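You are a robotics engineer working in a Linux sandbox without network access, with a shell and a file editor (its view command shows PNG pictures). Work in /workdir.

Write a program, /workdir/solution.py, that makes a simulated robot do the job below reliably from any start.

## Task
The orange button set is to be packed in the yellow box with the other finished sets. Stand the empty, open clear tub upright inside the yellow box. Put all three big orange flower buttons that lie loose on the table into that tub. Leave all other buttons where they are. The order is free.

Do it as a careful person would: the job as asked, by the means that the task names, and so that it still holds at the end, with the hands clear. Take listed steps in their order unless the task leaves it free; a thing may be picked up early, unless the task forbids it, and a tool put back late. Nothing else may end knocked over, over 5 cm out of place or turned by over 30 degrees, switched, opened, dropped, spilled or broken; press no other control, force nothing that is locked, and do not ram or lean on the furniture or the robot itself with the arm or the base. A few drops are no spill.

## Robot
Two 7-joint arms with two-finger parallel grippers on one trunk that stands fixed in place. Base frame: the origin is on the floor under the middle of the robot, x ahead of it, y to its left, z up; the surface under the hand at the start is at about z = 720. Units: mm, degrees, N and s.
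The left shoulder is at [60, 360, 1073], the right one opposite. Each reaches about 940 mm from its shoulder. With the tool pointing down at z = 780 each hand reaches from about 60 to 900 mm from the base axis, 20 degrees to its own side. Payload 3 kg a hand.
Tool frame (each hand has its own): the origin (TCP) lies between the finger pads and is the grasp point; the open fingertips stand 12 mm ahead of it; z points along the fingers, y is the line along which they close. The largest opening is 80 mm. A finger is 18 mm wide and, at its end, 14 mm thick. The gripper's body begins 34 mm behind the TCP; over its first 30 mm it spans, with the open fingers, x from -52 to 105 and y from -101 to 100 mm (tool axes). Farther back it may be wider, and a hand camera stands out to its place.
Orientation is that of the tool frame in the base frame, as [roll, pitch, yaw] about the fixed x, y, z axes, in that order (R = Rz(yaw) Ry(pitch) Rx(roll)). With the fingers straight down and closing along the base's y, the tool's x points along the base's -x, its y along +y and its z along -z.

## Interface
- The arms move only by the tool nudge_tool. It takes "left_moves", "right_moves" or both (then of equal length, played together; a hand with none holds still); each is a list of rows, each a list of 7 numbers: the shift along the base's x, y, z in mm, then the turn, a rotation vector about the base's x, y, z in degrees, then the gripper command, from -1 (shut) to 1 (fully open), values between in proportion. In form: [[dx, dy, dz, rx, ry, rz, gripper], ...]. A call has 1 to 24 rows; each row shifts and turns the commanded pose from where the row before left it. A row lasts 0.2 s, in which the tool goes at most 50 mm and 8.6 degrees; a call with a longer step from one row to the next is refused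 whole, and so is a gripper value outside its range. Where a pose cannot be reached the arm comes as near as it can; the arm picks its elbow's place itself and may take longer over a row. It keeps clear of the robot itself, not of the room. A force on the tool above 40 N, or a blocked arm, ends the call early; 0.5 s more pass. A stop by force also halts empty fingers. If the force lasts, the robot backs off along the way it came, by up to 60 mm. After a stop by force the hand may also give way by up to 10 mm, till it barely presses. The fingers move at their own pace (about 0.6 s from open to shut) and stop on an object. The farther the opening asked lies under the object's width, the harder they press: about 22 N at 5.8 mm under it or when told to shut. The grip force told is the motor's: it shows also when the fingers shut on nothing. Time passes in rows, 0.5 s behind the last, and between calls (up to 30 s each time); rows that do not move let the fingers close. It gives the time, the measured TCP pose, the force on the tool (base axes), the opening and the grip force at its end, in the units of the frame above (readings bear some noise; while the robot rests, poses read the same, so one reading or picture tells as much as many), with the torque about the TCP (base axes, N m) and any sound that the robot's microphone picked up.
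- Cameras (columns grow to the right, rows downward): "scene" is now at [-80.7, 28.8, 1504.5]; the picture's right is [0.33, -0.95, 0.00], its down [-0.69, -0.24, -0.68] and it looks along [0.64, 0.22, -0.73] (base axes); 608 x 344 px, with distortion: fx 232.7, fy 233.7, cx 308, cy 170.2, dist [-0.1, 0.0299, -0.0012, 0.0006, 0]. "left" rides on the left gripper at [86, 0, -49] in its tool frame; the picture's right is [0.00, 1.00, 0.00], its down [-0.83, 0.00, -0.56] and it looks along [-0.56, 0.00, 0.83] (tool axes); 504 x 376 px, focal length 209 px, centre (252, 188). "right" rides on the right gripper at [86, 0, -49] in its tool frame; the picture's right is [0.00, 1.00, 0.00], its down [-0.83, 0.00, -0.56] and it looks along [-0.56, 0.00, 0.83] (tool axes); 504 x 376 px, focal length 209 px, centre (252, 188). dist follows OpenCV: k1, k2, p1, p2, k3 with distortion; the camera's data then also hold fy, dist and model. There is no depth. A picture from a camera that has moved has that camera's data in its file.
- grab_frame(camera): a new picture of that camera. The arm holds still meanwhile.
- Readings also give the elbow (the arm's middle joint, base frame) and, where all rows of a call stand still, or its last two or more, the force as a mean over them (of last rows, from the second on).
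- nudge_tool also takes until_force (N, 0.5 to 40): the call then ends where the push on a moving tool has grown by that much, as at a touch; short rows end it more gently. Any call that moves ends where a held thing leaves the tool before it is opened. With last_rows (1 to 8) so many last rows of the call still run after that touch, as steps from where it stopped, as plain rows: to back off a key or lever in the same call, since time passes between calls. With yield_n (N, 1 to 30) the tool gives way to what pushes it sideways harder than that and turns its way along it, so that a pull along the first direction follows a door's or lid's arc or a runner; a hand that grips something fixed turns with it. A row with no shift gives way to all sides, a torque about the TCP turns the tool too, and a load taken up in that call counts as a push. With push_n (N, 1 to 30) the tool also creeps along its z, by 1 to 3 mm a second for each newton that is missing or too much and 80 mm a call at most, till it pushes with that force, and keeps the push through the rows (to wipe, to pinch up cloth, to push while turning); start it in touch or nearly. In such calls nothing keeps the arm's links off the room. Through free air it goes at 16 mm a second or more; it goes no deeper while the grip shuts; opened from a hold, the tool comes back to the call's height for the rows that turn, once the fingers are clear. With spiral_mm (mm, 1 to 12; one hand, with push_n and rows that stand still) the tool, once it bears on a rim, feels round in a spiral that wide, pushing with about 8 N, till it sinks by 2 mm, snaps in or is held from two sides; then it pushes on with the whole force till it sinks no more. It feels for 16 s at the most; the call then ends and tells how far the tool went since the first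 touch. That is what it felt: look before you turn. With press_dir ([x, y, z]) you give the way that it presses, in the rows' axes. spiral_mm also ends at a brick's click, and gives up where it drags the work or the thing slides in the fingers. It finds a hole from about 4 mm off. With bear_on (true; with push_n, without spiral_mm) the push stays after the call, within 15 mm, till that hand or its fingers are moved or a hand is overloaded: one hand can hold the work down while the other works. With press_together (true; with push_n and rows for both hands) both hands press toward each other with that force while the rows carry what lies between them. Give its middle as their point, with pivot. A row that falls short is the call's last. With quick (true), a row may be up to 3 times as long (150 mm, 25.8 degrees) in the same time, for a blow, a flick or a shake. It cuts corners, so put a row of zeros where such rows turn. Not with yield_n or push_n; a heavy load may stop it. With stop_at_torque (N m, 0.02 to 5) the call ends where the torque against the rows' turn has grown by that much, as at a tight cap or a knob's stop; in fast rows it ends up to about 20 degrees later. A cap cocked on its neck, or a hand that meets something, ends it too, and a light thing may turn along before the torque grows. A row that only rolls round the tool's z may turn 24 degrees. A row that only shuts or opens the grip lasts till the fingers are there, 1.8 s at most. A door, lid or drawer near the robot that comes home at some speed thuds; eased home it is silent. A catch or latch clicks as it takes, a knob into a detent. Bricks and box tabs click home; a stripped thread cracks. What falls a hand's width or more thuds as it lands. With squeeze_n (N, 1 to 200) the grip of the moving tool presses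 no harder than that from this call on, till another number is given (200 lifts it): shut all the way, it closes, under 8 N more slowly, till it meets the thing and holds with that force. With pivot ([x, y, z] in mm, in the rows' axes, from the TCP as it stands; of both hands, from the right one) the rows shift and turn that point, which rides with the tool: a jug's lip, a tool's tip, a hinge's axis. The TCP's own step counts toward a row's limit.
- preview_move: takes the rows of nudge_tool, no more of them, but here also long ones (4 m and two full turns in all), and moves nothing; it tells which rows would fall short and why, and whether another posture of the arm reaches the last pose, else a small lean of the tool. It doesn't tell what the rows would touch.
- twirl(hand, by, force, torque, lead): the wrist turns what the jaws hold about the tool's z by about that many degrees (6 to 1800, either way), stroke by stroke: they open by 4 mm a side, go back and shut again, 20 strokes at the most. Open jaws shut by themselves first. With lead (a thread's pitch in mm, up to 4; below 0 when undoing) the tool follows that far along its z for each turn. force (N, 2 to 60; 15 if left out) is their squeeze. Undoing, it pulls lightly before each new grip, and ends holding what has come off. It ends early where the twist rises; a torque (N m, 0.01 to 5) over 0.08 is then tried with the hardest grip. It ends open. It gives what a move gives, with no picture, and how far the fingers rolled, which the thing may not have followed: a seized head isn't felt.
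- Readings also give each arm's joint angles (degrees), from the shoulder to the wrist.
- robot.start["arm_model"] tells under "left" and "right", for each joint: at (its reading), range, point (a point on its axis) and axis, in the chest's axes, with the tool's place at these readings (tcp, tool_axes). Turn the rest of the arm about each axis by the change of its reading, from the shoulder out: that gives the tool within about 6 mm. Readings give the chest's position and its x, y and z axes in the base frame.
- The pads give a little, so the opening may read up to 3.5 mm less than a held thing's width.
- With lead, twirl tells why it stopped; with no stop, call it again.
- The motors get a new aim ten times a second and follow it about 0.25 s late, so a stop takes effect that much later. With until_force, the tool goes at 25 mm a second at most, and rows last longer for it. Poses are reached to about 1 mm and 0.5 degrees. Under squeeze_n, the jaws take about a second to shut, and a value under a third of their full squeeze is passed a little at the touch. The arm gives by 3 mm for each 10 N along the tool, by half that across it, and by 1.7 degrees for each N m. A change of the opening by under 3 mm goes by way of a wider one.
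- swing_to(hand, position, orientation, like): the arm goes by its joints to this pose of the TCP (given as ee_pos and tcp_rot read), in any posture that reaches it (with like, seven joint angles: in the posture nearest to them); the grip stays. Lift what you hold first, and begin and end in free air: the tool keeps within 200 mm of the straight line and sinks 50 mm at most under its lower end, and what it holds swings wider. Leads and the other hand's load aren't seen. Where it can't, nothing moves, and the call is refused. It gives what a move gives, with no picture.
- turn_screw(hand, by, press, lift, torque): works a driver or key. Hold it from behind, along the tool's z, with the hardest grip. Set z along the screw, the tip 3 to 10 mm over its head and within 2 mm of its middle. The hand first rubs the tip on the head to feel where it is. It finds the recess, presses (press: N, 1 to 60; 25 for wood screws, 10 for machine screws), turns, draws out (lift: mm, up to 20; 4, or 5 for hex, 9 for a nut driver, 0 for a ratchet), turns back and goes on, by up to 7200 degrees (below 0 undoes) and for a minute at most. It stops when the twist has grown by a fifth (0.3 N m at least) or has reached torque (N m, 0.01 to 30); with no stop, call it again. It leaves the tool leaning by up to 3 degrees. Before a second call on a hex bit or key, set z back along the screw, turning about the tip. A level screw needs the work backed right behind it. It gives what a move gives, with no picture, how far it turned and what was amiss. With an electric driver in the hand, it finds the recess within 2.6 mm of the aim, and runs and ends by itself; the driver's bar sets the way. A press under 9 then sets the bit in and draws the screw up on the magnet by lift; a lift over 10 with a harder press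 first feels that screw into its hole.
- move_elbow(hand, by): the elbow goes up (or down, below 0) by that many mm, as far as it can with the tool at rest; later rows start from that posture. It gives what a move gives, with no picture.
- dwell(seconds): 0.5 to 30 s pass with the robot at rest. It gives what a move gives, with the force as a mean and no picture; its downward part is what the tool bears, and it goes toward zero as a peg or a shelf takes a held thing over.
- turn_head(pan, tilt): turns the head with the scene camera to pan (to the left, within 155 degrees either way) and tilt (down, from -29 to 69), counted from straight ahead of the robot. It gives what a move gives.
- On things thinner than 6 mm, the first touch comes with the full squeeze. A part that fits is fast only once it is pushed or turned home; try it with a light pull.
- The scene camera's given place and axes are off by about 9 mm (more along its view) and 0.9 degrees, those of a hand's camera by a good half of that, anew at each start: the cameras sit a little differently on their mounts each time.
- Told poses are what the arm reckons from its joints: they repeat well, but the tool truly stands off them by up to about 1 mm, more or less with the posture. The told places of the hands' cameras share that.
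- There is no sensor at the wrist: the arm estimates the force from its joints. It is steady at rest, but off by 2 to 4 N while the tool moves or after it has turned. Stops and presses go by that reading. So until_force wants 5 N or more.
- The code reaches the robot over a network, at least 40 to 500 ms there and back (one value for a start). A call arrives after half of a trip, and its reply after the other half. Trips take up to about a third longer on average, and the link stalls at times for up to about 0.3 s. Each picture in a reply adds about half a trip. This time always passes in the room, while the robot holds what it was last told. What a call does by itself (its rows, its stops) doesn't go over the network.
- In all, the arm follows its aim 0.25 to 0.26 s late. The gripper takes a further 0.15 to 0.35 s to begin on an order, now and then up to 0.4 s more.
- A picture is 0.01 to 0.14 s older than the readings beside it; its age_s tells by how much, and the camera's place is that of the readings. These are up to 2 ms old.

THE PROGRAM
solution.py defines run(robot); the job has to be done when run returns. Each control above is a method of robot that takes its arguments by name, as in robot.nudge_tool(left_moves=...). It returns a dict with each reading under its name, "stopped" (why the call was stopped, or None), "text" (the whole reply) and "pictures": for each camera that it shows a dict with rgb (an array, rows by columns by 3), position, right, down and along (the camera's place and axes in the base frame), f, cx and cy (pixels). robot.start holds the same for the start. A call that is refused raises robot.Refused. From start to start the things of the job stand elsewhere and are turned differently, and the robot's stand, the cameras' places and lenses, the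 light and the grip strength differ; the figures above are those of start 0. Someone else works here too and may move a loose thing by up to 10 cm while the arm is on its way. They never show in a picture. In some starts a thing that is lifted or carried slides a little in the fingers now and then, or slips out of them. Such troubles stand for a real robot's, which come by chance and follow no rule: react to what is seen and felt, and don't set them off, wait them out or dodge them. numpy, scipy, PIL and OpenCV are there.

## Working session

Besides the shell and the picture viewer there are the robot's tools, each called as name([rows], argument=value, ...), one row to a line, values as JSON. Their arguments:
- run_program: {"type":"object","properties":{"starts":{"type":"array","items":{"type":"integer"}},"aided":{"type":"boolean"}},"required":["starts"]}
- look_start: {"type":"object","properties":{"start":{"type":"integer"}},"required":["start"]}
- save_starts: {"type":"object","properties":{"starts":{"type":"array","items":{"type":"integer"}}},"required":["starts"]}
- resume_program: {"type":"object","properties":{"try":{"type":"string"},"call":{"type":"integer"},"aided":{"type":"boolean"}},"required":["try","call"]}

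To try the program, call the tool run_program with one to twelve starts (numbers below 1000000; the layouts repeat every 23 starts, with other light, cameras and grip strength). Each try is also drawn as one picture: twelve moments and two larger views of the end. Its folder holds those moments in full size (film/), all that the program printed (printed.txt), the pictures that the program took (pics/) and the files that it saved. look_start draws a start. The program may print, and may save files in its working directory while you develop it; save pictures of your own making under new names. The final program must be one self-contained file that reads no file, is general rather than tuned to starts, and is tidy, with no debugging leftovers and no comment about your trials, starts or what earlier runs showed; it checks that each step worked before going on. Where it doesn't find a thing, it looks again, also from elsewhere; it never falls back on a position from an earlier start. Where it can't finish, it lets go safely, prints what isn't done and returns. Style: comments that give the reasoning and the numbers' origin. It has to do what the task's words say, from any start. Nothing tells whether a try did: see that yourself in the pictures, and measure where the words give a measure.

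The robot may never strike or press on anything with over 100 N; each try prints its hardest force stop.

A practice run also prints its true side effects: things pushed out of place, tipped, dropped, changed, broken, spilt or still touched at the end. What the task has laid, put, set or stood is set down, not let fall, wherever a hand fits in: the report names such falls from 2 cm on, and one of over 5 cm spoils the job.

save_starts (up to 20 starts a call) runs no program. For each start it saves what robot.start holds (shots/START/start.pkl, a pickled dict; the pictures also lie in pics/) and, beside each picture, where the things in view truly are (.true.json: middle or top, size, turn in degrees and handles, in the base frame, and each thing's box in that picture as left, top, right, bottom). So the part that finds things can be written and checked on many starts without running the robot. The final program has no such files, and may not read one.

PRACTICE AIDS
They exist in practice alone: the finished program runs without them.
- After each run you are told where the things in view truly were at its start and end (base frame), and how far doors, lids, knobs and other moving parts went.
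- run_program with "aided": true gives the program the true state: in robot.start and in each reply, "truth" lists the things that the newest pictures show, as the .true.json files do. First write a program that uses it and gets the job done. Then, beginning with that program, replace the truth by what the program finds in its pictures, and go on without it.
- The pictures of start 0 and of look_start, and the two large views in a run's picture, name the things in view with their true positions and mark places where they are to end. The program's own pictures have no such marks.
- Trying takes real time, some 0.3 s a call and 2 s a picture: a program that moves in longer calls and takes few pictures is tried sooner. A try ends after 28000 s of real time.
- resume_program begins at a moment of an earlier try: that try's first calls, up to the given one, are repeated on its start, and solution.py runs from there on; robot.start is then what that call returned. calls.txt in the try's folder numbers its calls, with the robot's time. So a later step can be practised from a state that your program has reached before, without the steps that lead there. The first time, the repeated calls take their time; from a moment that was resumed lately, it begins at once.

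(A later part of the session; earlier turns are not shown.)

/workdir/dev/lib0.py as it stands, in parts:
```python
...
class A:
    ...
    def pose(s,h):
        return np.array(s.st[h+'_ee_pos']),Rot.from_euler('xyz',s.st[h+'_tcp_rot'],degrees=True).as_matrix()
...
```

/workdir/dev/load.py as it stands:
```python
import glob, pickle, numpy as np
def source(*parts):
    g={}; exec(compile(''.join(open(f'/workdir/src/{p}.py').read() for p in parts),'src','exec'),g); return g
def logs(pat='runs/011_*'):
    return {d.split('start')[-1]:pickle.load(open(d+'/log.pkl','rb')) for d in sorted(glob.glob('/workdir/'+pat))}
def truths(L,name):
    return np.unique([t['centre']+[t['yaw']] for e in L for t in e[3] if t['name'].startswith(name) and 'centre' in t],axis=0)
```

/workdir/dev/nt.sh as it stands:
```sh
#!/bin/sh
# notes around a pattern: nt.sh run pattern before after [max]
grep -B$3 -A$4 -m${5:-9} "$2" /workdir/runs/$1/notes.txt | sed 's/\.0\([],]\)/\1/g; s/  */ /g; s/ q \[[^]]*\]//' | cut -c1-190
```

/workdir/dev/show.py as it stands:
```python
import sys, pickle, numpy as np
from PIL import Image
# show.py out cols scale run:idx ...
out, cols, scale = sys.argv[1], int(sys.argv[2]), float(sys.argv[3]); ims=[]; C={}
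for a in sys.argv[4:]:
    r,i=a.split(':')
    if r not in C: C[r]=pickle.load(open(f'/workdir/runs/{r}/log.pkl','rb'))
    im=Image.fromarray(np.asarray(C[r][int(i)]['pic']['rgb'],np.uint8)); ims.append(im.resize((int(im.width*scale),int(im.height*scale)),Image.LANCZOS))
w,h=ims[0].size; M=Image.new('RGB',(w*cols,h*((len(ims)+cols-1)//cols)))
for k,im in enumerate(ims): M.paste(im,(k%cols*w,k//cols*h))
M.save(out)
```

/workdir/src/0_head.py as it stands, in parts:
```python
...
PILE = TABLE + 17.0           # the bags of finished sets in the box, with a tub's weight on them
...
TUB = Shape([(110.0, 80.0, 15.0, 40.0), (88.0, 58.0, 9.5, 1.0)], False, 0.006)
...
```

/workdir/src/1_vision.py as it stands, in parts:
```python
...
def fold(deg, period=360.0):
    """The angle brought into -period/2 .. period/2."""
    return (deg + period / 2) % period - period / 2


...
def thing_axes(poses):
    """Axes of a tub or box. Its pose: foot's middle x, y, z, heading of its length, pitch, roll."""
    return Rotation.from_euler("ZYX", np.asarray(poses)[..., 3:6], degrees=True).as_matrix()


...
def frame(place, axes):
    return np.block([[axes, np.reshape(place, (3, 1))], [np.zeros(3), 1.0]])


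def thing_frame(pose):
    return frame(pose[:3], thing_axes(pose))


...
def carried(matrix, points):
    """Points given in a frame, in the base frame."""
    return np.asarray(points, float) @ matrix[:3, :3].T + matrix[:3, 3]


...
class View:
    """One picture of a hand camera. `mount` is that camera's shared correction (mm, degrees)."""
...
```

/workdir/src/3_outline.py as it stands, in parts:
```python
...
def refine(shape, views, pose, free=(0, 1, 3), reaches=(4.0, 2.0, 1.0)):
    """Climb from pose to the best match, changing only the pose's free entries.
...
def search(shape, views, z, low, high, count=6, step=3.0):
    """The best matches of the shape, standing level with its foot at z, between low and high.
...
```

run_program(starts=[0,1,2,3], aided=true)

```text
start 0: the program ran to its end; ended at 151 s after 101 calls; force stops 0; side effects: none; picture: runs/022_start0/film.png
truly, at the start (base frame, mm): sorting tub middle [369.0, -98.0, 740.0], turned -171.0 degrees; yellow box top [642.0, 171.0, 722.0], turned -86.0 degrees; 20 mm spare flower button middle [481.0, -192.0, 722.0], turned -166.0 degrees; 20 mm spare flower button middle [486.0, -126.0, 722.0], turned -66.0 degrees; yellow box middle [642.0, 171.0, 761.0], turned -86.0 degrees; silver button bag middle [636.0, 159.0, 732.0], its own corners [[684.0, 151.0, 730.0], [665.0, 197.0, 743.0], [593.0, 169.0, 736.0], [612.0, 123.0, 724.0]], 100% lying open; 12 mm domed button middle [633.0, 164.0, 732.0], turned -77.0 degrees; 12 mm button middle [596.0, 185.0, 729.0], turned -59.0 degrees; 12 mm button middle [607.0, 182.0, 729.0], turned -59.0 degrees; 12 mm button middle [600.0, 172.0, 729.0], turned -75.0 degrees; 18 mm spare button middle [530.0, -240.0, 722.0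], turned -90.0 degrees; 12 mm button middle [603.0, 195.0, 727.0], turned -52.0 degrees; grey button bag middle [612.0, 168.0, 727.0], its own corners [[622.0, 216.0, 724.0], [574.0, 199.0, 732.0], [600.0, 126.0, 727.0], [648.0, 143.0, 722.0]], 100% lying open; orange button bag middle [632.0, 183.0, 728.0], its own corners [[680.0, 177.0, 722.0], [658.0, 224.0, 726.0], [589.0, 191.0, 734.0], [610.0, 144.0, 729.0]], 100% lying open; 12 mm domed button middle [642.0, 156.0, 729.0], turned -77.0 degrees; 12 mm button middle [614.0, 198.0, 725.0], turned -74.0 degrees
truly, at the end (base frame, mm): sorting tub middle [401.0, -17.0, 740.0], turned -172.0 degrees; 20 mm spare flower button middle [481.0, -192.0, 722.0], turned -166.0 degrees; 20 mm spare flower button middle [397.0, 144.0, 722.0], turned 157.0 degrees; 20 mm spare flower button middle [486.0, -126.0, 722.0], turned -66.0 degrees; empty zip bag middle [662.0, 24.0, 722.0], its own corners [[616.0, 40.0, 720.0], [627.0, -11.0, 721.0], [703.0, 6.0, 723.0], [692.0, 57.0, 723.0]], 100% lying open; empty zip bag middle [668.0, 31.0, 723.0], its own corners [[645.0, 75.0, 720.0], [619.0, 30.0, 721.0], [686.0, -9.0, 723.0], [713.0, 36.0, 723.0]], 100% lying open; empty zip bag middle [688.0, 32.0, 721.0], its own corners [[691.0, 81.0, 721.0], [646.0, 56.0, 720.0], [682.0, -12.0, 721.0], [728.0, 12.0, 721.0]], 100% lying open; 18 mm spare button middle [530.0, -240.0, 722.0], turned -90.0 degrees; 15 mm domed button middle [635.0, -489.0, 727.0], turned -26.0 degrees; empty zip bag middle [705.0, 35.0, 721.0], its own corners [[659.0, 18.0, 720.0], [700.0, -14.0, 720.0], [747.0, 48.0, 720.0], [706.0, 80.0, 721.0]], 100% lying open; 15 mm button middle [648.0, -476.0, 730.0], turned 48.0 degrees; empty zip bag middle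 [696.0, -42.0, 721.0], its own corners [[651.0, -61.0, 721.0], [694.0, -91.0, 721.0], [738.0, -27.0, 721.0], [696.0, 3.0, 724.0]], 100% lying open; 15 mm flower button middle [651.0, -434.0, 733.0], turned -57.0 degrees; empty zip bag middle [719.0, 34.0, 723.0], its own corners [[705.0, 81.0, 722.0], [671.0, 42.0, 725.0], [730.0, -9.0, 722.0], [764.0, 30.0, 721.0]], 100% lying open; 12.5 mm button middle [616.0, -343.0, 722.0], turned -50.0 degrees; 15 mm flower button middle [681.0, -477.0, 731.0], turned -61.0 degrees
depth 0 w 2.6: -20/1 -20/1 -20/1 -20/1 -20/1 -20/1 -20/1 LOST
depth -8 w 2.6: -12/1 -12/1 -13/1 -13/1 -13/1 -13/1 -12/1 -13/1 -13/1 set
depth 0 w 2.3: -22/1 LOST
depth -8 w 2.6: -12/1 -13/1 -11/1 -13/1 -13/1 -12/1 -12/1 -13/1 -12/1 set

start 1: the program ran to its end; ended at 146 s after 93 calls; force stops 0; side effects: none; picture: runs/022_start1/film.png
truly, at the start (base frame, mm): sorting tub middle [348.0, -41.0, 740.0], turned -13.0 degrees; yellow box top [668.0, 104.0, 722.0], turned -87.0 degrees; 20 mm spare flower button middle [532.0, -426.0, 722.0], turned -25.0 degrees; 20 mm spare flower button middle [378.0, 168.0, 722.0], turned -175.0 degrees; 20 mm spare flower button middle [441.0, -252.0, 722.0], turned -136.0 degrees; yellow box middle [668.0, 104.0, 761.0], turned -87.0 degrees; pink button bag middle [626.0, 100.0, 724.0], its own corners [[607.0, 146.0, 725.0], [577.0, 104.0, 727.0], [640.0, 59.0, 723.0], [670.0, 101.0, 723.0]], 100% lying open; 15 mm flower button middle [601.0, -484.0, 733.0], turned -57.0 degrees; grey button bag middle [638.0, 102.0, 727.0], its own corners [[649.0, 150.0, 724.0], [600.0, 133.0, 732.0], [625.0, 60.0, 727.0], [674.0, 77.0, 722.0]], 100% lying open; 12.5 mm button middle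 [571.0, -434.0, 722.0], turned -70.0 degrees; 12.5 mm button middle [566.0, -393.0, 722.0], turned -50.0 degrees; 12.5 mm button middle [592.0, -412.0, 722.0], turned -90.0 degrees; empty zip bag middle [618.0, -19.0, 723.0], its own corners [[595.0, 25.0, 720.0], [569.0, -20.0, 721.0], [636.0, -59.0, 723.0], [663.0, -14.0, 723.0]], 100% lying open; empty zip bag middle [612.0, -26.0, 722.0], its own corners [[566.0, -10.0, 720.0], [577.0, -61.0, 721.0], [653.0, -43.0, 723.0], [642.0, 7.0, 723.0]], 100% lying open; 12.5 mm domed button middle [593.0, -498.0, 727.0], turned 167.0 degrees; 12.5 mm domed button middle [604.0, -504.0, 730.0], turned 135.0 degrees
truly, at the end (base frame, mm): sorting tub middle [474.0, -74.0, 740.0], turned -12.0 degrees; yellow box top [668.0, 104.0, 722.0], turned -87.0 degrees; 20 mm spare flower button middle [532.0, -426.0, 722.0], turned -25.0 degrees; 20 mm spare flower button middle [441.0, -252.0, 722.0], turned -136.0 degrees; empty zip bag middle [612.0, -26.0, 722.0], its own corners [[566.0, -10.0, 720.0], [577.0, -61.0, 721.0], [653.0, -43.0, 723.0], [642.0, 7.0, 723.0]], 100% lying open; empty zip bag middle [618.0, -19.0, 723.0], its own corners [[595.0, 25.0, 720.0], [569.0, -20.0, 721.0], [636.0, -59.0, 723.0], [663.0, -14.0, 723.0]], 100% lying open; empty zip bag middle [638.0, -18.0, 721.0], its own corners [[641.0, 31.0, 721.0], [596.0, 7.0, 720.0], [632.0, -62.0, 721.0], [678.0, -38.0, 721.0]], 100% lying open; empty zip bag middle [655.0, -14.0, 721.0], its own corners [[609.0, -32.0, 720.0], [650.0, -64.0, 720.0], [697.0, -1.0, 720.0], [656.0, 30.0, 721.0]], 100% lying open; 12 mm button middle [603.0, 103.0, 724.0], turned -69.0 degrees; 12 mm button middle [613.0, 95.0, 724.0], turned -64.0 degrees; empty zip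 bag middle [646.0, -92.0, 721.0], its own corners [[601.0, -111.0, 721.0], [644.0, -141.0, 721.0], [688.0, -77.0, 721.0], [646.0, -47.0, 724.0]], 100% lying open; 12 mm button middle [603.0, 116.0, 724.0], turned -81.0 degrees; empty zip bag middle [669.0, -16.0, 723.0], its own corners [[655.0, 31.0, 722.0], [621.0, -8.0, 725.0], [680.0, -59.0, 722.0], [714.0, -20.0, 721.0]], 100% lying open; 12 mm button middle [614.0, 108.0, 724.0], turned -89.0 degrees; 12 mm button middle [624.0, 100.0, 724.0], turned -58.0 degrees; pink button bag middle [626.0, 100.0, 724.0], its own corners [[607.0, 146.0, 725.0], [577.0, 104.0, 727.0], [640.0, 59.0, 723.0], [670.0, 101.0, 723.0]], 100% lying open
depth 0 w 2.4: -21/1 -20/1 -20/1 LOST
depth -8 w 2.4: -13/1 -13/1 -12/1 -12/1 -12/1 -13/1 -13/1 LOST
depth 0 w 2.4: -22/2 -22/2 -22/2 LOST
depth -8 w 2.4: -13/1 -13/1 -13/1 -13/1 -13/1 -13/1 -13/1 -12/1 -13/1 set

start 2: the program ran to its end; ended at 128 s after 105 calls; force stops 0; side effects: none; picture: runs/022_start2/film.png
truly, at the start (base frame, mm): sorting tub middle [275.0, 5.0, 740.0], turned -178.0 degrees; yellow box top [668.0, 154.0, 722.0], turned -87.0 degrees; 20 mm spare flower button middle [487.0, -101.0, 722.0], turned -6.0 degrees; 20 mm spare flower button middle [457.0, -58.0, 722.0], turned -4.0 degrees; yellow box middle [668.0, 154.0, 761.0], turned -87.0 degrees; 12 mm button middle [694.0, 175.0, 734.0], turned -62.0 degrees; 12 mm button middle [706.0, 170.0, 735.0], turned -72.0 degrees; 12 mm button middle [630.0, 179.0, 727.0], turned -53.0 degrees; 12 mm button middle [622.0, 169.0, 729.0], turned -60.0 degrees; 12 mm button middle [634.0, 166.0, 729.0], turned -59.0 degrees; 12 mm button middle [641.0, 182.0, 725.0], turned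 -75.0 degrees; 12 mm domed button middle [669.0, 152.0, 732.0], turned -78.0 degrees; orange button bag middle [658.0, 167.0, 728.0], its own corners [[706.0, 161.0, 722.0], [685.0, 207.0, 726.0], [615.0, 175.0, 734.0], [636.0, 128.0, 729.0]], 100% lying open; 12 mm button middle [645.0, 170.0, 727.0], turned -86.0 degrees; 12 mm domed button middle [659.0, 148.0, 732.0], turned -78.0 degrees; silver button bag middle [661.0, 143.0, 732.0], its own corners [[710.0, 135.0, 731.0], [690.0, 181.0, 744.0], [619.0, 153.0, 736.0], [638.0, 107.0, 724.0]], 100% lying open
truly, at the end (base frame, mm): sorting tub middle [305.0, 135.0, 740.0], turned -178.0 degrees; 20 mm spare flower button middle [487.0, -101.0, 722.0], turned -6.0 degrees; 20 mm spare flower button middle [385.0, -233.0, 722.0], turned 109.0 degrees; 15 mm domed button middle [585.0, -489.0, 727.0], turned -26.0 degrees; 15 mm button middle [598.0, -476.0, 730.0], turned 48.0 degrees; 15 mm flower button middle [601.0, -434.0, 733.0], turned -57.0 degrees; 12.5 mm domed button middle [604.0, -454.0, 730.0], turned 135.0 degrees; 15 mm flower button middle [615.0, -474.0, 730.0], turned 102.0 degrees; 15 mm flower button middle [619.0, -463.0, 733.0], turned -81.0 degrees; 12.5 mm button middle [571.0, -384.0, 722.0], turned -70.0 degrees; 15 mm flower button middle [631.0, -477.0, 731.0], turned -61.0 degrees; mixed button tub middle [643.0, -467.0, 745.0], turned -93.0 degrees; 15 mm button middle [631.0, -436.0, 730.0], turned 103.0 degrees; empty zip bag middle [612.0, 24.0, 722.0], its own corners [[566.0, 40.0, 720.0], [577.0, -11.0, 721.0], [653.0, 7.0, 723.0], [642.0, 57.0, 723.0]], 100% lying open; 12.5 mm button middle [566.0, -343.0, 722.0], turned -50.0 degrees; empty zip bag middle [618.0, 31.0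, 723.0], its own corners [[595.0, 75.0, 720.0], [569.0, 30.0, 721.0], [636.0, -9.0, 723.0], [663.0, 36.0, 723.0]], 100% lying open
depth 0 w 2.2: -22/2 -21/2 -21/2 -22/2 -22/2 -22/2 -21/2 -21/2 -21/2 set
depth -8 w 2.5: -12/1 LOST
depth 0 w 2.2: -21/1 -21/1 -20/1 -23/1 -24/1 -24/1 -24/1 -24/1 -24/1 set
depth -8 w 2.5: -12/1 -13/1 -12/1 -13/1 -12/1 -12/1 -13/1 -12/1 -12/1 set

start 3: the program ran to its end; ended at 124 s after 115 calls; force stops 0; side effects: none; picture: runs/022_start3/film.png
truly, at the start (base frame, mm): sorting tub middle [417.0, 14.0, 740.0], turned -111.0 degrees; yellow box top [590.0, 170.0, 722.0], turned 94.0 degrees; yellow box middle [590.0, 170.0, 761.0], turned 94.0 degrees; unzipped bag middle [649.0, -227.0, 721.0], its own corners [[669.0, -182.0, 721.0], [617.0, -189.0, 720.0], [628.0, -266.0, 721.0], [679.0, -259.0, 721.0]], 100% lying open; 12 mm domed button middle [573.0, 191.0, 729.0], turned 104.0 degrees; 12 mm domed button middle [584.0, 195.0, 727.0], turned 103.0 degrees; 12.5 mm button middle [566.0, -343.0, 722.0], turned -50.0 degrees; 12 mm domed button middle [595.0, 199.0, 727.0], turned 125.0 degrees; 12 mm button middle [544.0, 179.0, 731.0], turned 91.0 degrees; silver button bag middle [596.0, 182.0, 732.0], its own corners [[548.0, 191.0, 730.0], [567.0, 145.0, 743.0], [639.0, 172.0, 736.0], [620.0, 219.0, 724.0]], 100% lying open; 12 mm domed button middle [579.0, 181.0, 730.0], turned 106.0 degrees; 12 mm button middle [555.0, 176.0, 731.0], turned 93.0 degrees; 12 mm domed button middle [601.0, 189.0, 729.0], turned 101.0 degrees; 12 mm domed button middle [590.0, 186.0, 729.0], turned 103.0 degrees; 12.5 mm button middle [592.0, -362.0, 722.0], turned -90.0 degrees; 12 mm button middle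 [540.0, 168.0, 733.0], turned 104.0 degrees
truly, at the end (base frame, mm): sorting tub middle [415.0, 22.0, 740.0], turned -113.0 degrees; yellow box top [609.0, 196.0, 722.0], turned 82.0 degrees; 20 mm spare flower button middle [446.0, -82.0, 722.0], turned 158.0 degrees; 20 mm spare flower button middle [382.0, 141.0, 722.0], turned 65.0 degrees; 20 mm spare flower button middle [245.0, -46.0, 722.0], turned 65.0 degrees; empty zip bag middle [612.0, 24.0, 722.0], its own corners [[566.0, 40.0, 720.0], [577.0, -11.0, 721.0], [653.0, 7.0, 723.0], [642.0, 57.0, 723.0]], 100% lying open; empty zip bag middle [618.0, 31.0, 723.0], its own corners [[595.0, 75.0, 720.0], [569.0, 30.0, 721.0], [636.0, -9.0, 723.0], [663.0, 36.0, 723.0]], 100% lying open; empty zip bag middle [638.0, 32.0, 721.0], its own corners [[641.0, 81.0, 721.0], [596.0, 57.0, 720.0], [632.0, -12.0, 721.0], [678.0, 12.0, 721.0]], 100% lying open; empty zip bag middle [646.0, -42.0, 721.0], its own corners [[601.0, -61.0, 721.0], [644.0, -91.0, 721.0], [688.0, -27.0, 721.0], [646.0, 3.0, 724.0]], 100% lying open; empty zip bag middle [655.0, 36.0, 721.0], its own corners [[609.0, 18.0, 720.0], [650.0, -14.0, 720.0], [697.0, 49.0, 720.0], [656.0, 80.0, 721.0]], 100% lying open; empty zip bag middle [669.0, 34.0, 723.0], its own corners [[655.0, 81.0, 722.0], [621.0, 42.0, 725.0], [680.0, -9.0, 722.0], [714.0, 30.0, 721.0]], 100% lying open; empty zip bag middle [683.0, 31.0, 725.0], its own corners [[670.0, 79.0, 724.0], [634.0, 41.0, 726.0], [691.0, -12.0, 723.0], [727.0, 25.0, 722.0]], 100% lying open; empty zip bag middle [682.0, 1.0, 725.0], its own corners [[685.0, -48.0, 721.0], [727.0, -18.0, 722.0], [682.0, 46.0, 727.0], [640.0, 16.0, 726.0]], 100% lying open; empty zip bag middle [688.0, 33.0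, 721.0], its own corners [[659.0, -7.0, 722.0], [711.0, -10.0, 720.0], [716.0, 67.0, 720.0], [664.0, 71.0, 722.0]], 100% lying open; yellow box middle [609.0, 196.0, 761.0], turned 82.0 degrees; 18 mm spare button middle [480.0, -240.0, 722.0], turned -90.0 degrees
depth 0 w 2.0: -22/1 -21/1 -22/1 -21/1 -22/1 -22/1 -21/1 -27/1 -31/2 set
depth -8 w 2.4: -13/1 -13/1 -12/1 -13/1 -13/1 -13/1 -14/1 -13/1 -13/1 set
depth 0 w 2.2: -20/1 -20/1 -20/1 -20/1 -21/1 -20/1 LOST
depth -8 w 2.4: -13/1 -14/1 -13/1 -13/1 -13/1 -14/1 -14/1 -14/1 -14/1 set
```

```bash
cd /workdir; rm src/8_exp.py; for r in 16 18 13; do echo == $r; grep -A70 -m1 "! stand_tub_in_box practice" runs/021_start$r/notes.txt | grep -v "take_views\|^ *[0-9.]* *\(left\|right\) \[" | sed 's/ B .*//; s/\.0\([],]\)/\1/g; s/  */ /g' | cut -c1-170 | head -14; done; dev/nt.sh 021_start18 "! inspect_tub the right" 3 0 2;  dev/nt.sh 021_start16 "! inspect_tub the right" 3 0 1
```

```text
== 16
 135.6 ! stand_tub_in_box practice drop
 135.6 > free_hands
 135.6 > survey
 148.8 > inspect_tub
 159.1 ! inspect_tub the right hand did not get there: out of reach
 159.1 ! survey the right hand did not get there: out of reach
 159.1 > free_hands
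 159.1 > survey
 201.7 > inspect_tub
 212.6 look 33 inspect_tub left T tub [([612, 190, 752], 3, 12, [723, 781])]
 212.6 < see_tub False None tilt False [0.51, 0.51, 0.46]
 212.6 < inspect_tub False packed 3 [ 8. -15. -0.]
 212.6 > inspect_tub
 214.6 look 34 inspect_tub left T tub [([612, 190, 752], 3, 12, [723, 781])]
== 18
 155.1 ! stand_tub_in_box practice drop
 155.1 > free_hands
 155.1 > survey
 170.5 > inspect_tub
 181.4 look 23 inspect_tub right T tub [([612, 89, 822], -17, 0, [802, 842])]
 181.4 < see_tub True [327.7 323.7 720. 1.3 0. 0. ] tilt 0.0 [0.64, 0.49, 0.48]
 181.4 > inspect_tub
 183.7 look 24 inspect_tub right T tub [([612, 89, 822], -17, 0, [802, 842])]
 183.7 < see_tub False [327.7 323.7 720. 1.3 0. 0. ] tilt 0.0 [0.61, 0.54, 0.5]
 183.7 < inspect_tub False packed 3 [ 8. -15. -0.]
 183.7 < inspect_tub False packed 3 [ 8. -15. -0.]
 183.7 > inspect_tub
 185.9 look 25 inspect_tub right T tub [([612, 89, 822], -17, 0, [802, 842])]
 185.9 < see_tub False [327.7 323.7 720. 1.3 0. 0. ] tilt 0.0 [0.58, 0.46, 0.46]
== 13
 175.2 ! stand_tub_in_box practice drop
 175.2 > free_hands
 175.2 > survey
 189.1 > inspect_tub
 200.1 ! inspect_tub the right hand did not get there: out of reach
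 200.1 ! survey the right hand did not get there: out of reach
 200.1 > free_hands
 200.1 > survey
 244.2 > inspect_tub
 254.3 look 39 inspect_tub left T tub [([534, 98, 758], 4, 79, [712, 803])]
 254.3 < see_tub False None tilt False [0.53, 0.51, 0.5]
 254.3 < inspect_tub False packed 3 [ 8. -15. -0.]
 254.3 > inspect_tub
 256.6 look 40 inspect_tub left T tub [([534, 98, 758], 4, 79, [712, 803])]
 313.8 > inspect_tub
 320.2 right [ 579.7 -169.8 868.8 20.1 8.4 0.1] w 79.6 
 325.6 right [230.8 374.1 879.3 76.9 0.4 0. ] w 79.6 
 325.6 ! inspect_tub the right hand did not get there: out of reach
--
 394.2 > inspect_tub
 400.7 right [ 579.2 -168.9 868.4 20. 8.6 0.2] w 79.6 
 406.2 right [229.4 373.9 878.9 76.5 0. 0. ] w 79.6 
 406.2 ! inspect_tub the right hand did not get there: out of reach
 148.8 look 22 take_views right
 148.8 > inspect_tub
 159.1 right [258.8 318.1 872.9 72.9 9.9 -0.3] w 79.4 
 159.1 ! inspect_tub the right hand did not get there: out of reach
```

```bash
cd /workdir; for r in 16 12 4 17; do echo == $r; grep "look .* inspect_tub" runs/021_start$r/notes.txt | sed 's/ B .*//; s/\.0\([],]\)/\1/g; s/  */ /g' | tail -n +5 | head -5; done; grep -A14 -m1 "! stand_tub_in_box practice" runs/021_start16/notes.txt | grep look;  python3 dev/show.py /tmp/a.png 3 1 021_start18:23 021_start18:20 021_start16:20 021_start16:33 021_start13:26 021_start17:20
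```

```text
== 16
 212.6 look 33 inspect_tub left T tub [([612, 190, 752], 3, 12, [723, 781])]
 214.6 look 34 inspect_tub left T tub [([612, 190, 752], 3, 12, [723, 781])]
 218.6 look 35 inspect_tub left T tub [([612, 190, 752], 3, 12, [723, 781])]
 220.1 look 36 inspect_tub left T tub [([612, 190, 752], 3, 12, [723, 781])]
 264.2 look 47 inspect_tub left T tub [([612, 190, 752], 3, 12, [723, 781])]
== 12
 184.6 look 25 inspect_tub right T tub [([654, 140, 752], 3, 13, [721, 782])]
 201.0 look 26 inspect_tub left T tub [([654, 140, 752], 3, 13, [722, 782])]
 202.9 look 27 inspect_tub left T tub [([654, 140, 752], 3, 13, [722, 782])]
 232.1 look 32 inspect_tub right T tub [([654, 140, 752], 3, 13, [722, 782])]
 248.7 look 33 inspect_tub left T tub [([654, 140, 752], 3, 13, [722, 782])]
== 4
 169.6 look 23 inspect_tub right T tub [([660, 72, 743], 1, 3, [719, 766])]
 195.3 look 28 inspect_tub right T tub [([660, 72, 743], 1, 3, [719, 766])]
 225.2 look 33 inspect_tub right T tub [([660, 72, 743], 1, 3, [719, 766])]
 229.1 look 34 inspect_tub right T tub [([660, 72, 743], 1, 3, [719, 766])]
 260.3 look 39 inspect_tub right T tub [([660, 72, 743], 1, 3, [719, 766])]
== 17
 145.8 look 23 inspect_tub right T tub [([622, 131, 764], -14, 63, [714, 813])]
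 198.6 look 34 inspect_tub left T tub [([622, 131, 764], -14, 63, [714, 813])]
 203.4 look 35 inspect_tub right T tub [([622, 131, 764], -14, 63, [714, 813])]
 205.2 look 36 inspect_tub right T tub [([622, 131, 764], -14, 63, [714, 813])]
 269.3 look 47 inspect_tub left T tub [([622, 131, 764], -14, 63, [714, 813])]
 139.4   look 19 take_views left
 141.5   look 20 take_views left
 146.6   look 21 take_views right
 148.8   look 22 take_views right
```

View /tmp/a.png

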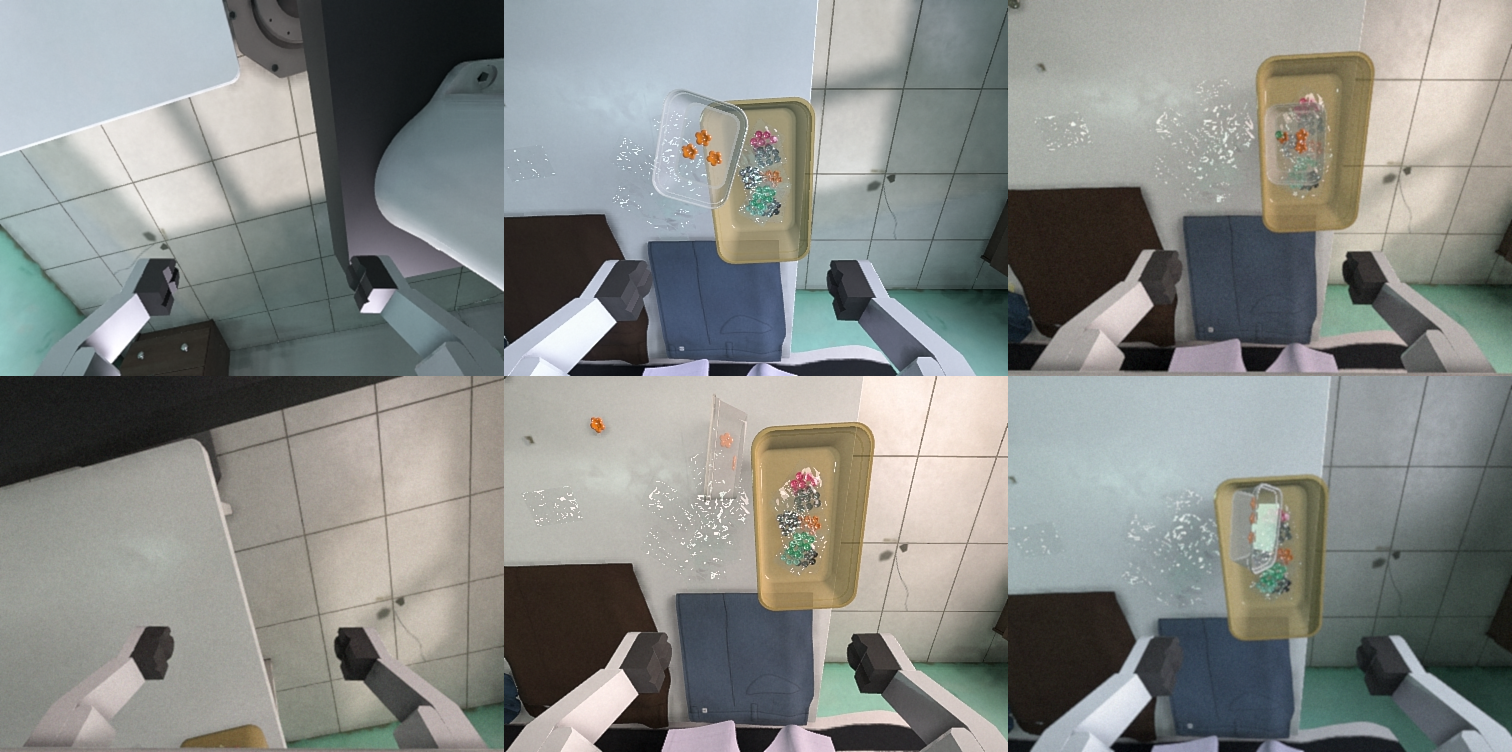

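```bash
cd /workdir/dev; cat > t_lean.py <<'EOF'
from load import *
import time
np.set_printoptions(suppress=True, precision=1)
g=source('0_head','1_vision','2_calib','3_outline'); globals().update(g)
def case(run, idx):
    L=pickle.load(open(f'/workdir/runs/{run}/log.pkl','rb')); es=[L[i] for i in idx]
    V=[View(e['pic'],e['mount'],e['width']) for e in es]
    T=[t for e in es for t in e['truth'] if t['name']=='sorting tub' and 'centre' in t][0]
    B=[t for e in L for t in e['truth'] if t['name']=='yellow box' and 'centre' in t][0]
    b=np.array(B['centre'][:2]); print(run,idx,'truth',T['centre'],fold(T['yaw']+90,180),T['tilt'])
    for z,r in ((PILE,70),(801,130)):
        t0=time.time()
        seeds=search(TUB,V,z,b-r,b+r,count=3)
        for rolls,reach in (((0,),(3,1.5,1)),((0,),(5,3,1.5,1)),((-12,12),(3,1.5,1))):
            fits=[]
            for s in seeds:
                for roll in rolls:
                    p=s.pose+[0,0,0,0,0,roll]; p[:3]+=[0,0,40]-carried(frame([0,0,0],thing_axes(p)),[0,0,40])
                    fits.append(refine(TUB,V,p,range(6),reach))
            fits.sort(key=lambda f:-f.score); f=fits[0]
            print('   ',z,rolls,len(reach),carried(thing_frame(f.pose),[0,0,20]),f.pose[3:],round(f.score,2),[round(f.score,2) for f in fits[1:3]],round(time.time()-t0,1))
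case('021_start16',[35,36]); case('021_start12',[26,27]); case('021_start18',[19,20]); case('017_start5',[20,21]); case('021_start17',[19,20])
EOF
python3 t_lean.py; python3 show.py /tmp/a.png 2 1.4 021_start16:35 021_start16:36 021_start12:26 021_start12:27
```

```text
021_start16 [35, 36] truth [612.0, 190.0, 752.0] 3.0 12
    737.0 (0,) 3 [612.8 190.7 754.3] [ 3.3  0.4 12.6] 0.58 [0.34, 0.31] 1.3
    737.0 (0,) 4 [612.8 190.7 754.3] [ 3.3  0.5 12.4] 0.58 [0.58, 0.58] 2.4
    737.0 (-12, 12) 3 [612.7 190.8 754.4] [ 3.2  0.2 12.6] 0.58 [0.58, 0.34] 3.9
    801 (0,) 3 [603.  195.  816.5] [ 2.5 -2.2  0.2] 0.37 [0.33, 0.33] 0.8
    801 (0,) 4 [612.6 205.4 836.7] [ 4.2 -8.2 -1.6] 0.4 [0.39, 0.32] 1.7
    801 (-12, 12) 3 [623.3 199.2 829.9] [  1.2   5.2 -14.6] 0.42 [0.37, 0.37] 3.1
021_start12 [26, 27] truth [654.0, 140.0, 752.0] 3.0 13
    737.0 (0,) 3 [653.9 139.6 754.8] [ 4.1 -2.8 13.7] 0.68 [0.45, 0.31] 1.1
    737.0 (0,) 4 [653.8 139.5 754.6] [ 4.  -2.3 13.7] 0.68 [0.68, 0.4] 2.2
    737.0 (-12, 12) 3 [653.9 139.6 754.9] [ 4.  -2.5 13.8] 0.68 [0.68, 0.68] 4.2
    801 (0,) 3 [653.1 144.8 815. ] [ 2.7 -1.3  1.4] 0.47 [0.42, 0.4] 1.0
    801 (0,) 4 [653.1 144.8 815. ] [ 2.7 -1.4  1.4] 0.47 [0.47, 0.43] 2.4
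    801 (-12, 12) 3 [653.1 144.7 815. ] [ 2.6 -1.3  1.2] 0.47 [0.47, 0.43] 4.6
021_start18 [19, 20] truth [612.0, 89.0, 822.0] -17.0 0
    737.0 (0,) 3 [626.8 164.4 774.9] [177.2  12.4 -20.9] 0.45 [0.43, 0.35] 1.4
    737.0 (0,) 4 [613.3 168.3 800.3] [180.2  12.9  -1.5] 0.49 [0.45, 0.4] 2.7
    737.0 (-12, 12) 3 [626.5 164.3 775.6] [177.4  12.2 -20.7] 0.45 [0.43, 0.43] 4.6
    801 (0,) 3 [611.1  89.4 823.2] [162.7   0.6  -0.6] 0.7 [0.63, 0.51] 1.0
    801 (0,) 4 [611.1  89.6 823.5] [162.5   0.6  -0.9] 0.7 [0.65, 0.51] 2.2
    801 (-12, 12) 3 [611.   89.5 823.5] [162.5   0.6  -0.8] 0.7 [0.7, 0.65] 3.9
017_start5 [20, 21] truth [673.0, 151.0, 754.0] 8.0 3
    737.0 (0,) 3 [674.3 151.6 755.9] [8.1 2.1 3.2] 0.74 [0.37, 0.36] 0.8
    737.0 (0,) 4 [674.3 151.6 755.7] [8.1 2.  3. ] 0.74 [0.74, 0.37] 1.5
    737.0 (-12, 12) 3 [674.3 151.6 755.7] [8.1 2.2 3.2] 0.74 [0.74, 0.74] 2.6
    801 (0,) 3 [665.4 157.7 823.4] [ 7.  -1.2  0.1] 0.42 [0.38, 0.37] 0.7
    801 (0,) 4 [667.8 165.5 833.4] [ 7.5 -3.4  0.9] 0.54 [0.54, 0.45] 1.5
    801 (-12, 12) 3 [666.8 152.7 816.2] [  6.4   2.6 -11.8] 0.45 [0.42, 0.42] 2.6
021_start17 [19, 20] truth [622.0, 131.0, 764.0] -14.0 63
    737.0 (0,) 3 [615.6 124.4 758.7] [-3.3  8.3  5.9] 0.4 [0.4, 0.34] 1.0
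    737.0 (0,) 4 [606.9 134.2 786.5] [ 84.7  25.3 -19.9] 0.46 [0.4, 0.4] 2.0
    737.0 (-12, 12) 3 [618.5 116.  774.1] [  1.    0.7 -29.7] 0.48 [0.48, 0.4] 3.2
    801 (0,) 3 [592.5 259.9 819.4] [90.2  0.9 -2.7] 0.48 [0.47, 0.37] 0.7
    801 (0,) 4 [675.6 263.3 814.7] [90.1  0.3 -3.5] 0.49 [0.47, 0.37] 1.4
    801 (-12, 12) 3 [675.3 262.9 815.2] [89.8  0.4 -3.8] 0.49 [0.48, 0.48] 2.5
```

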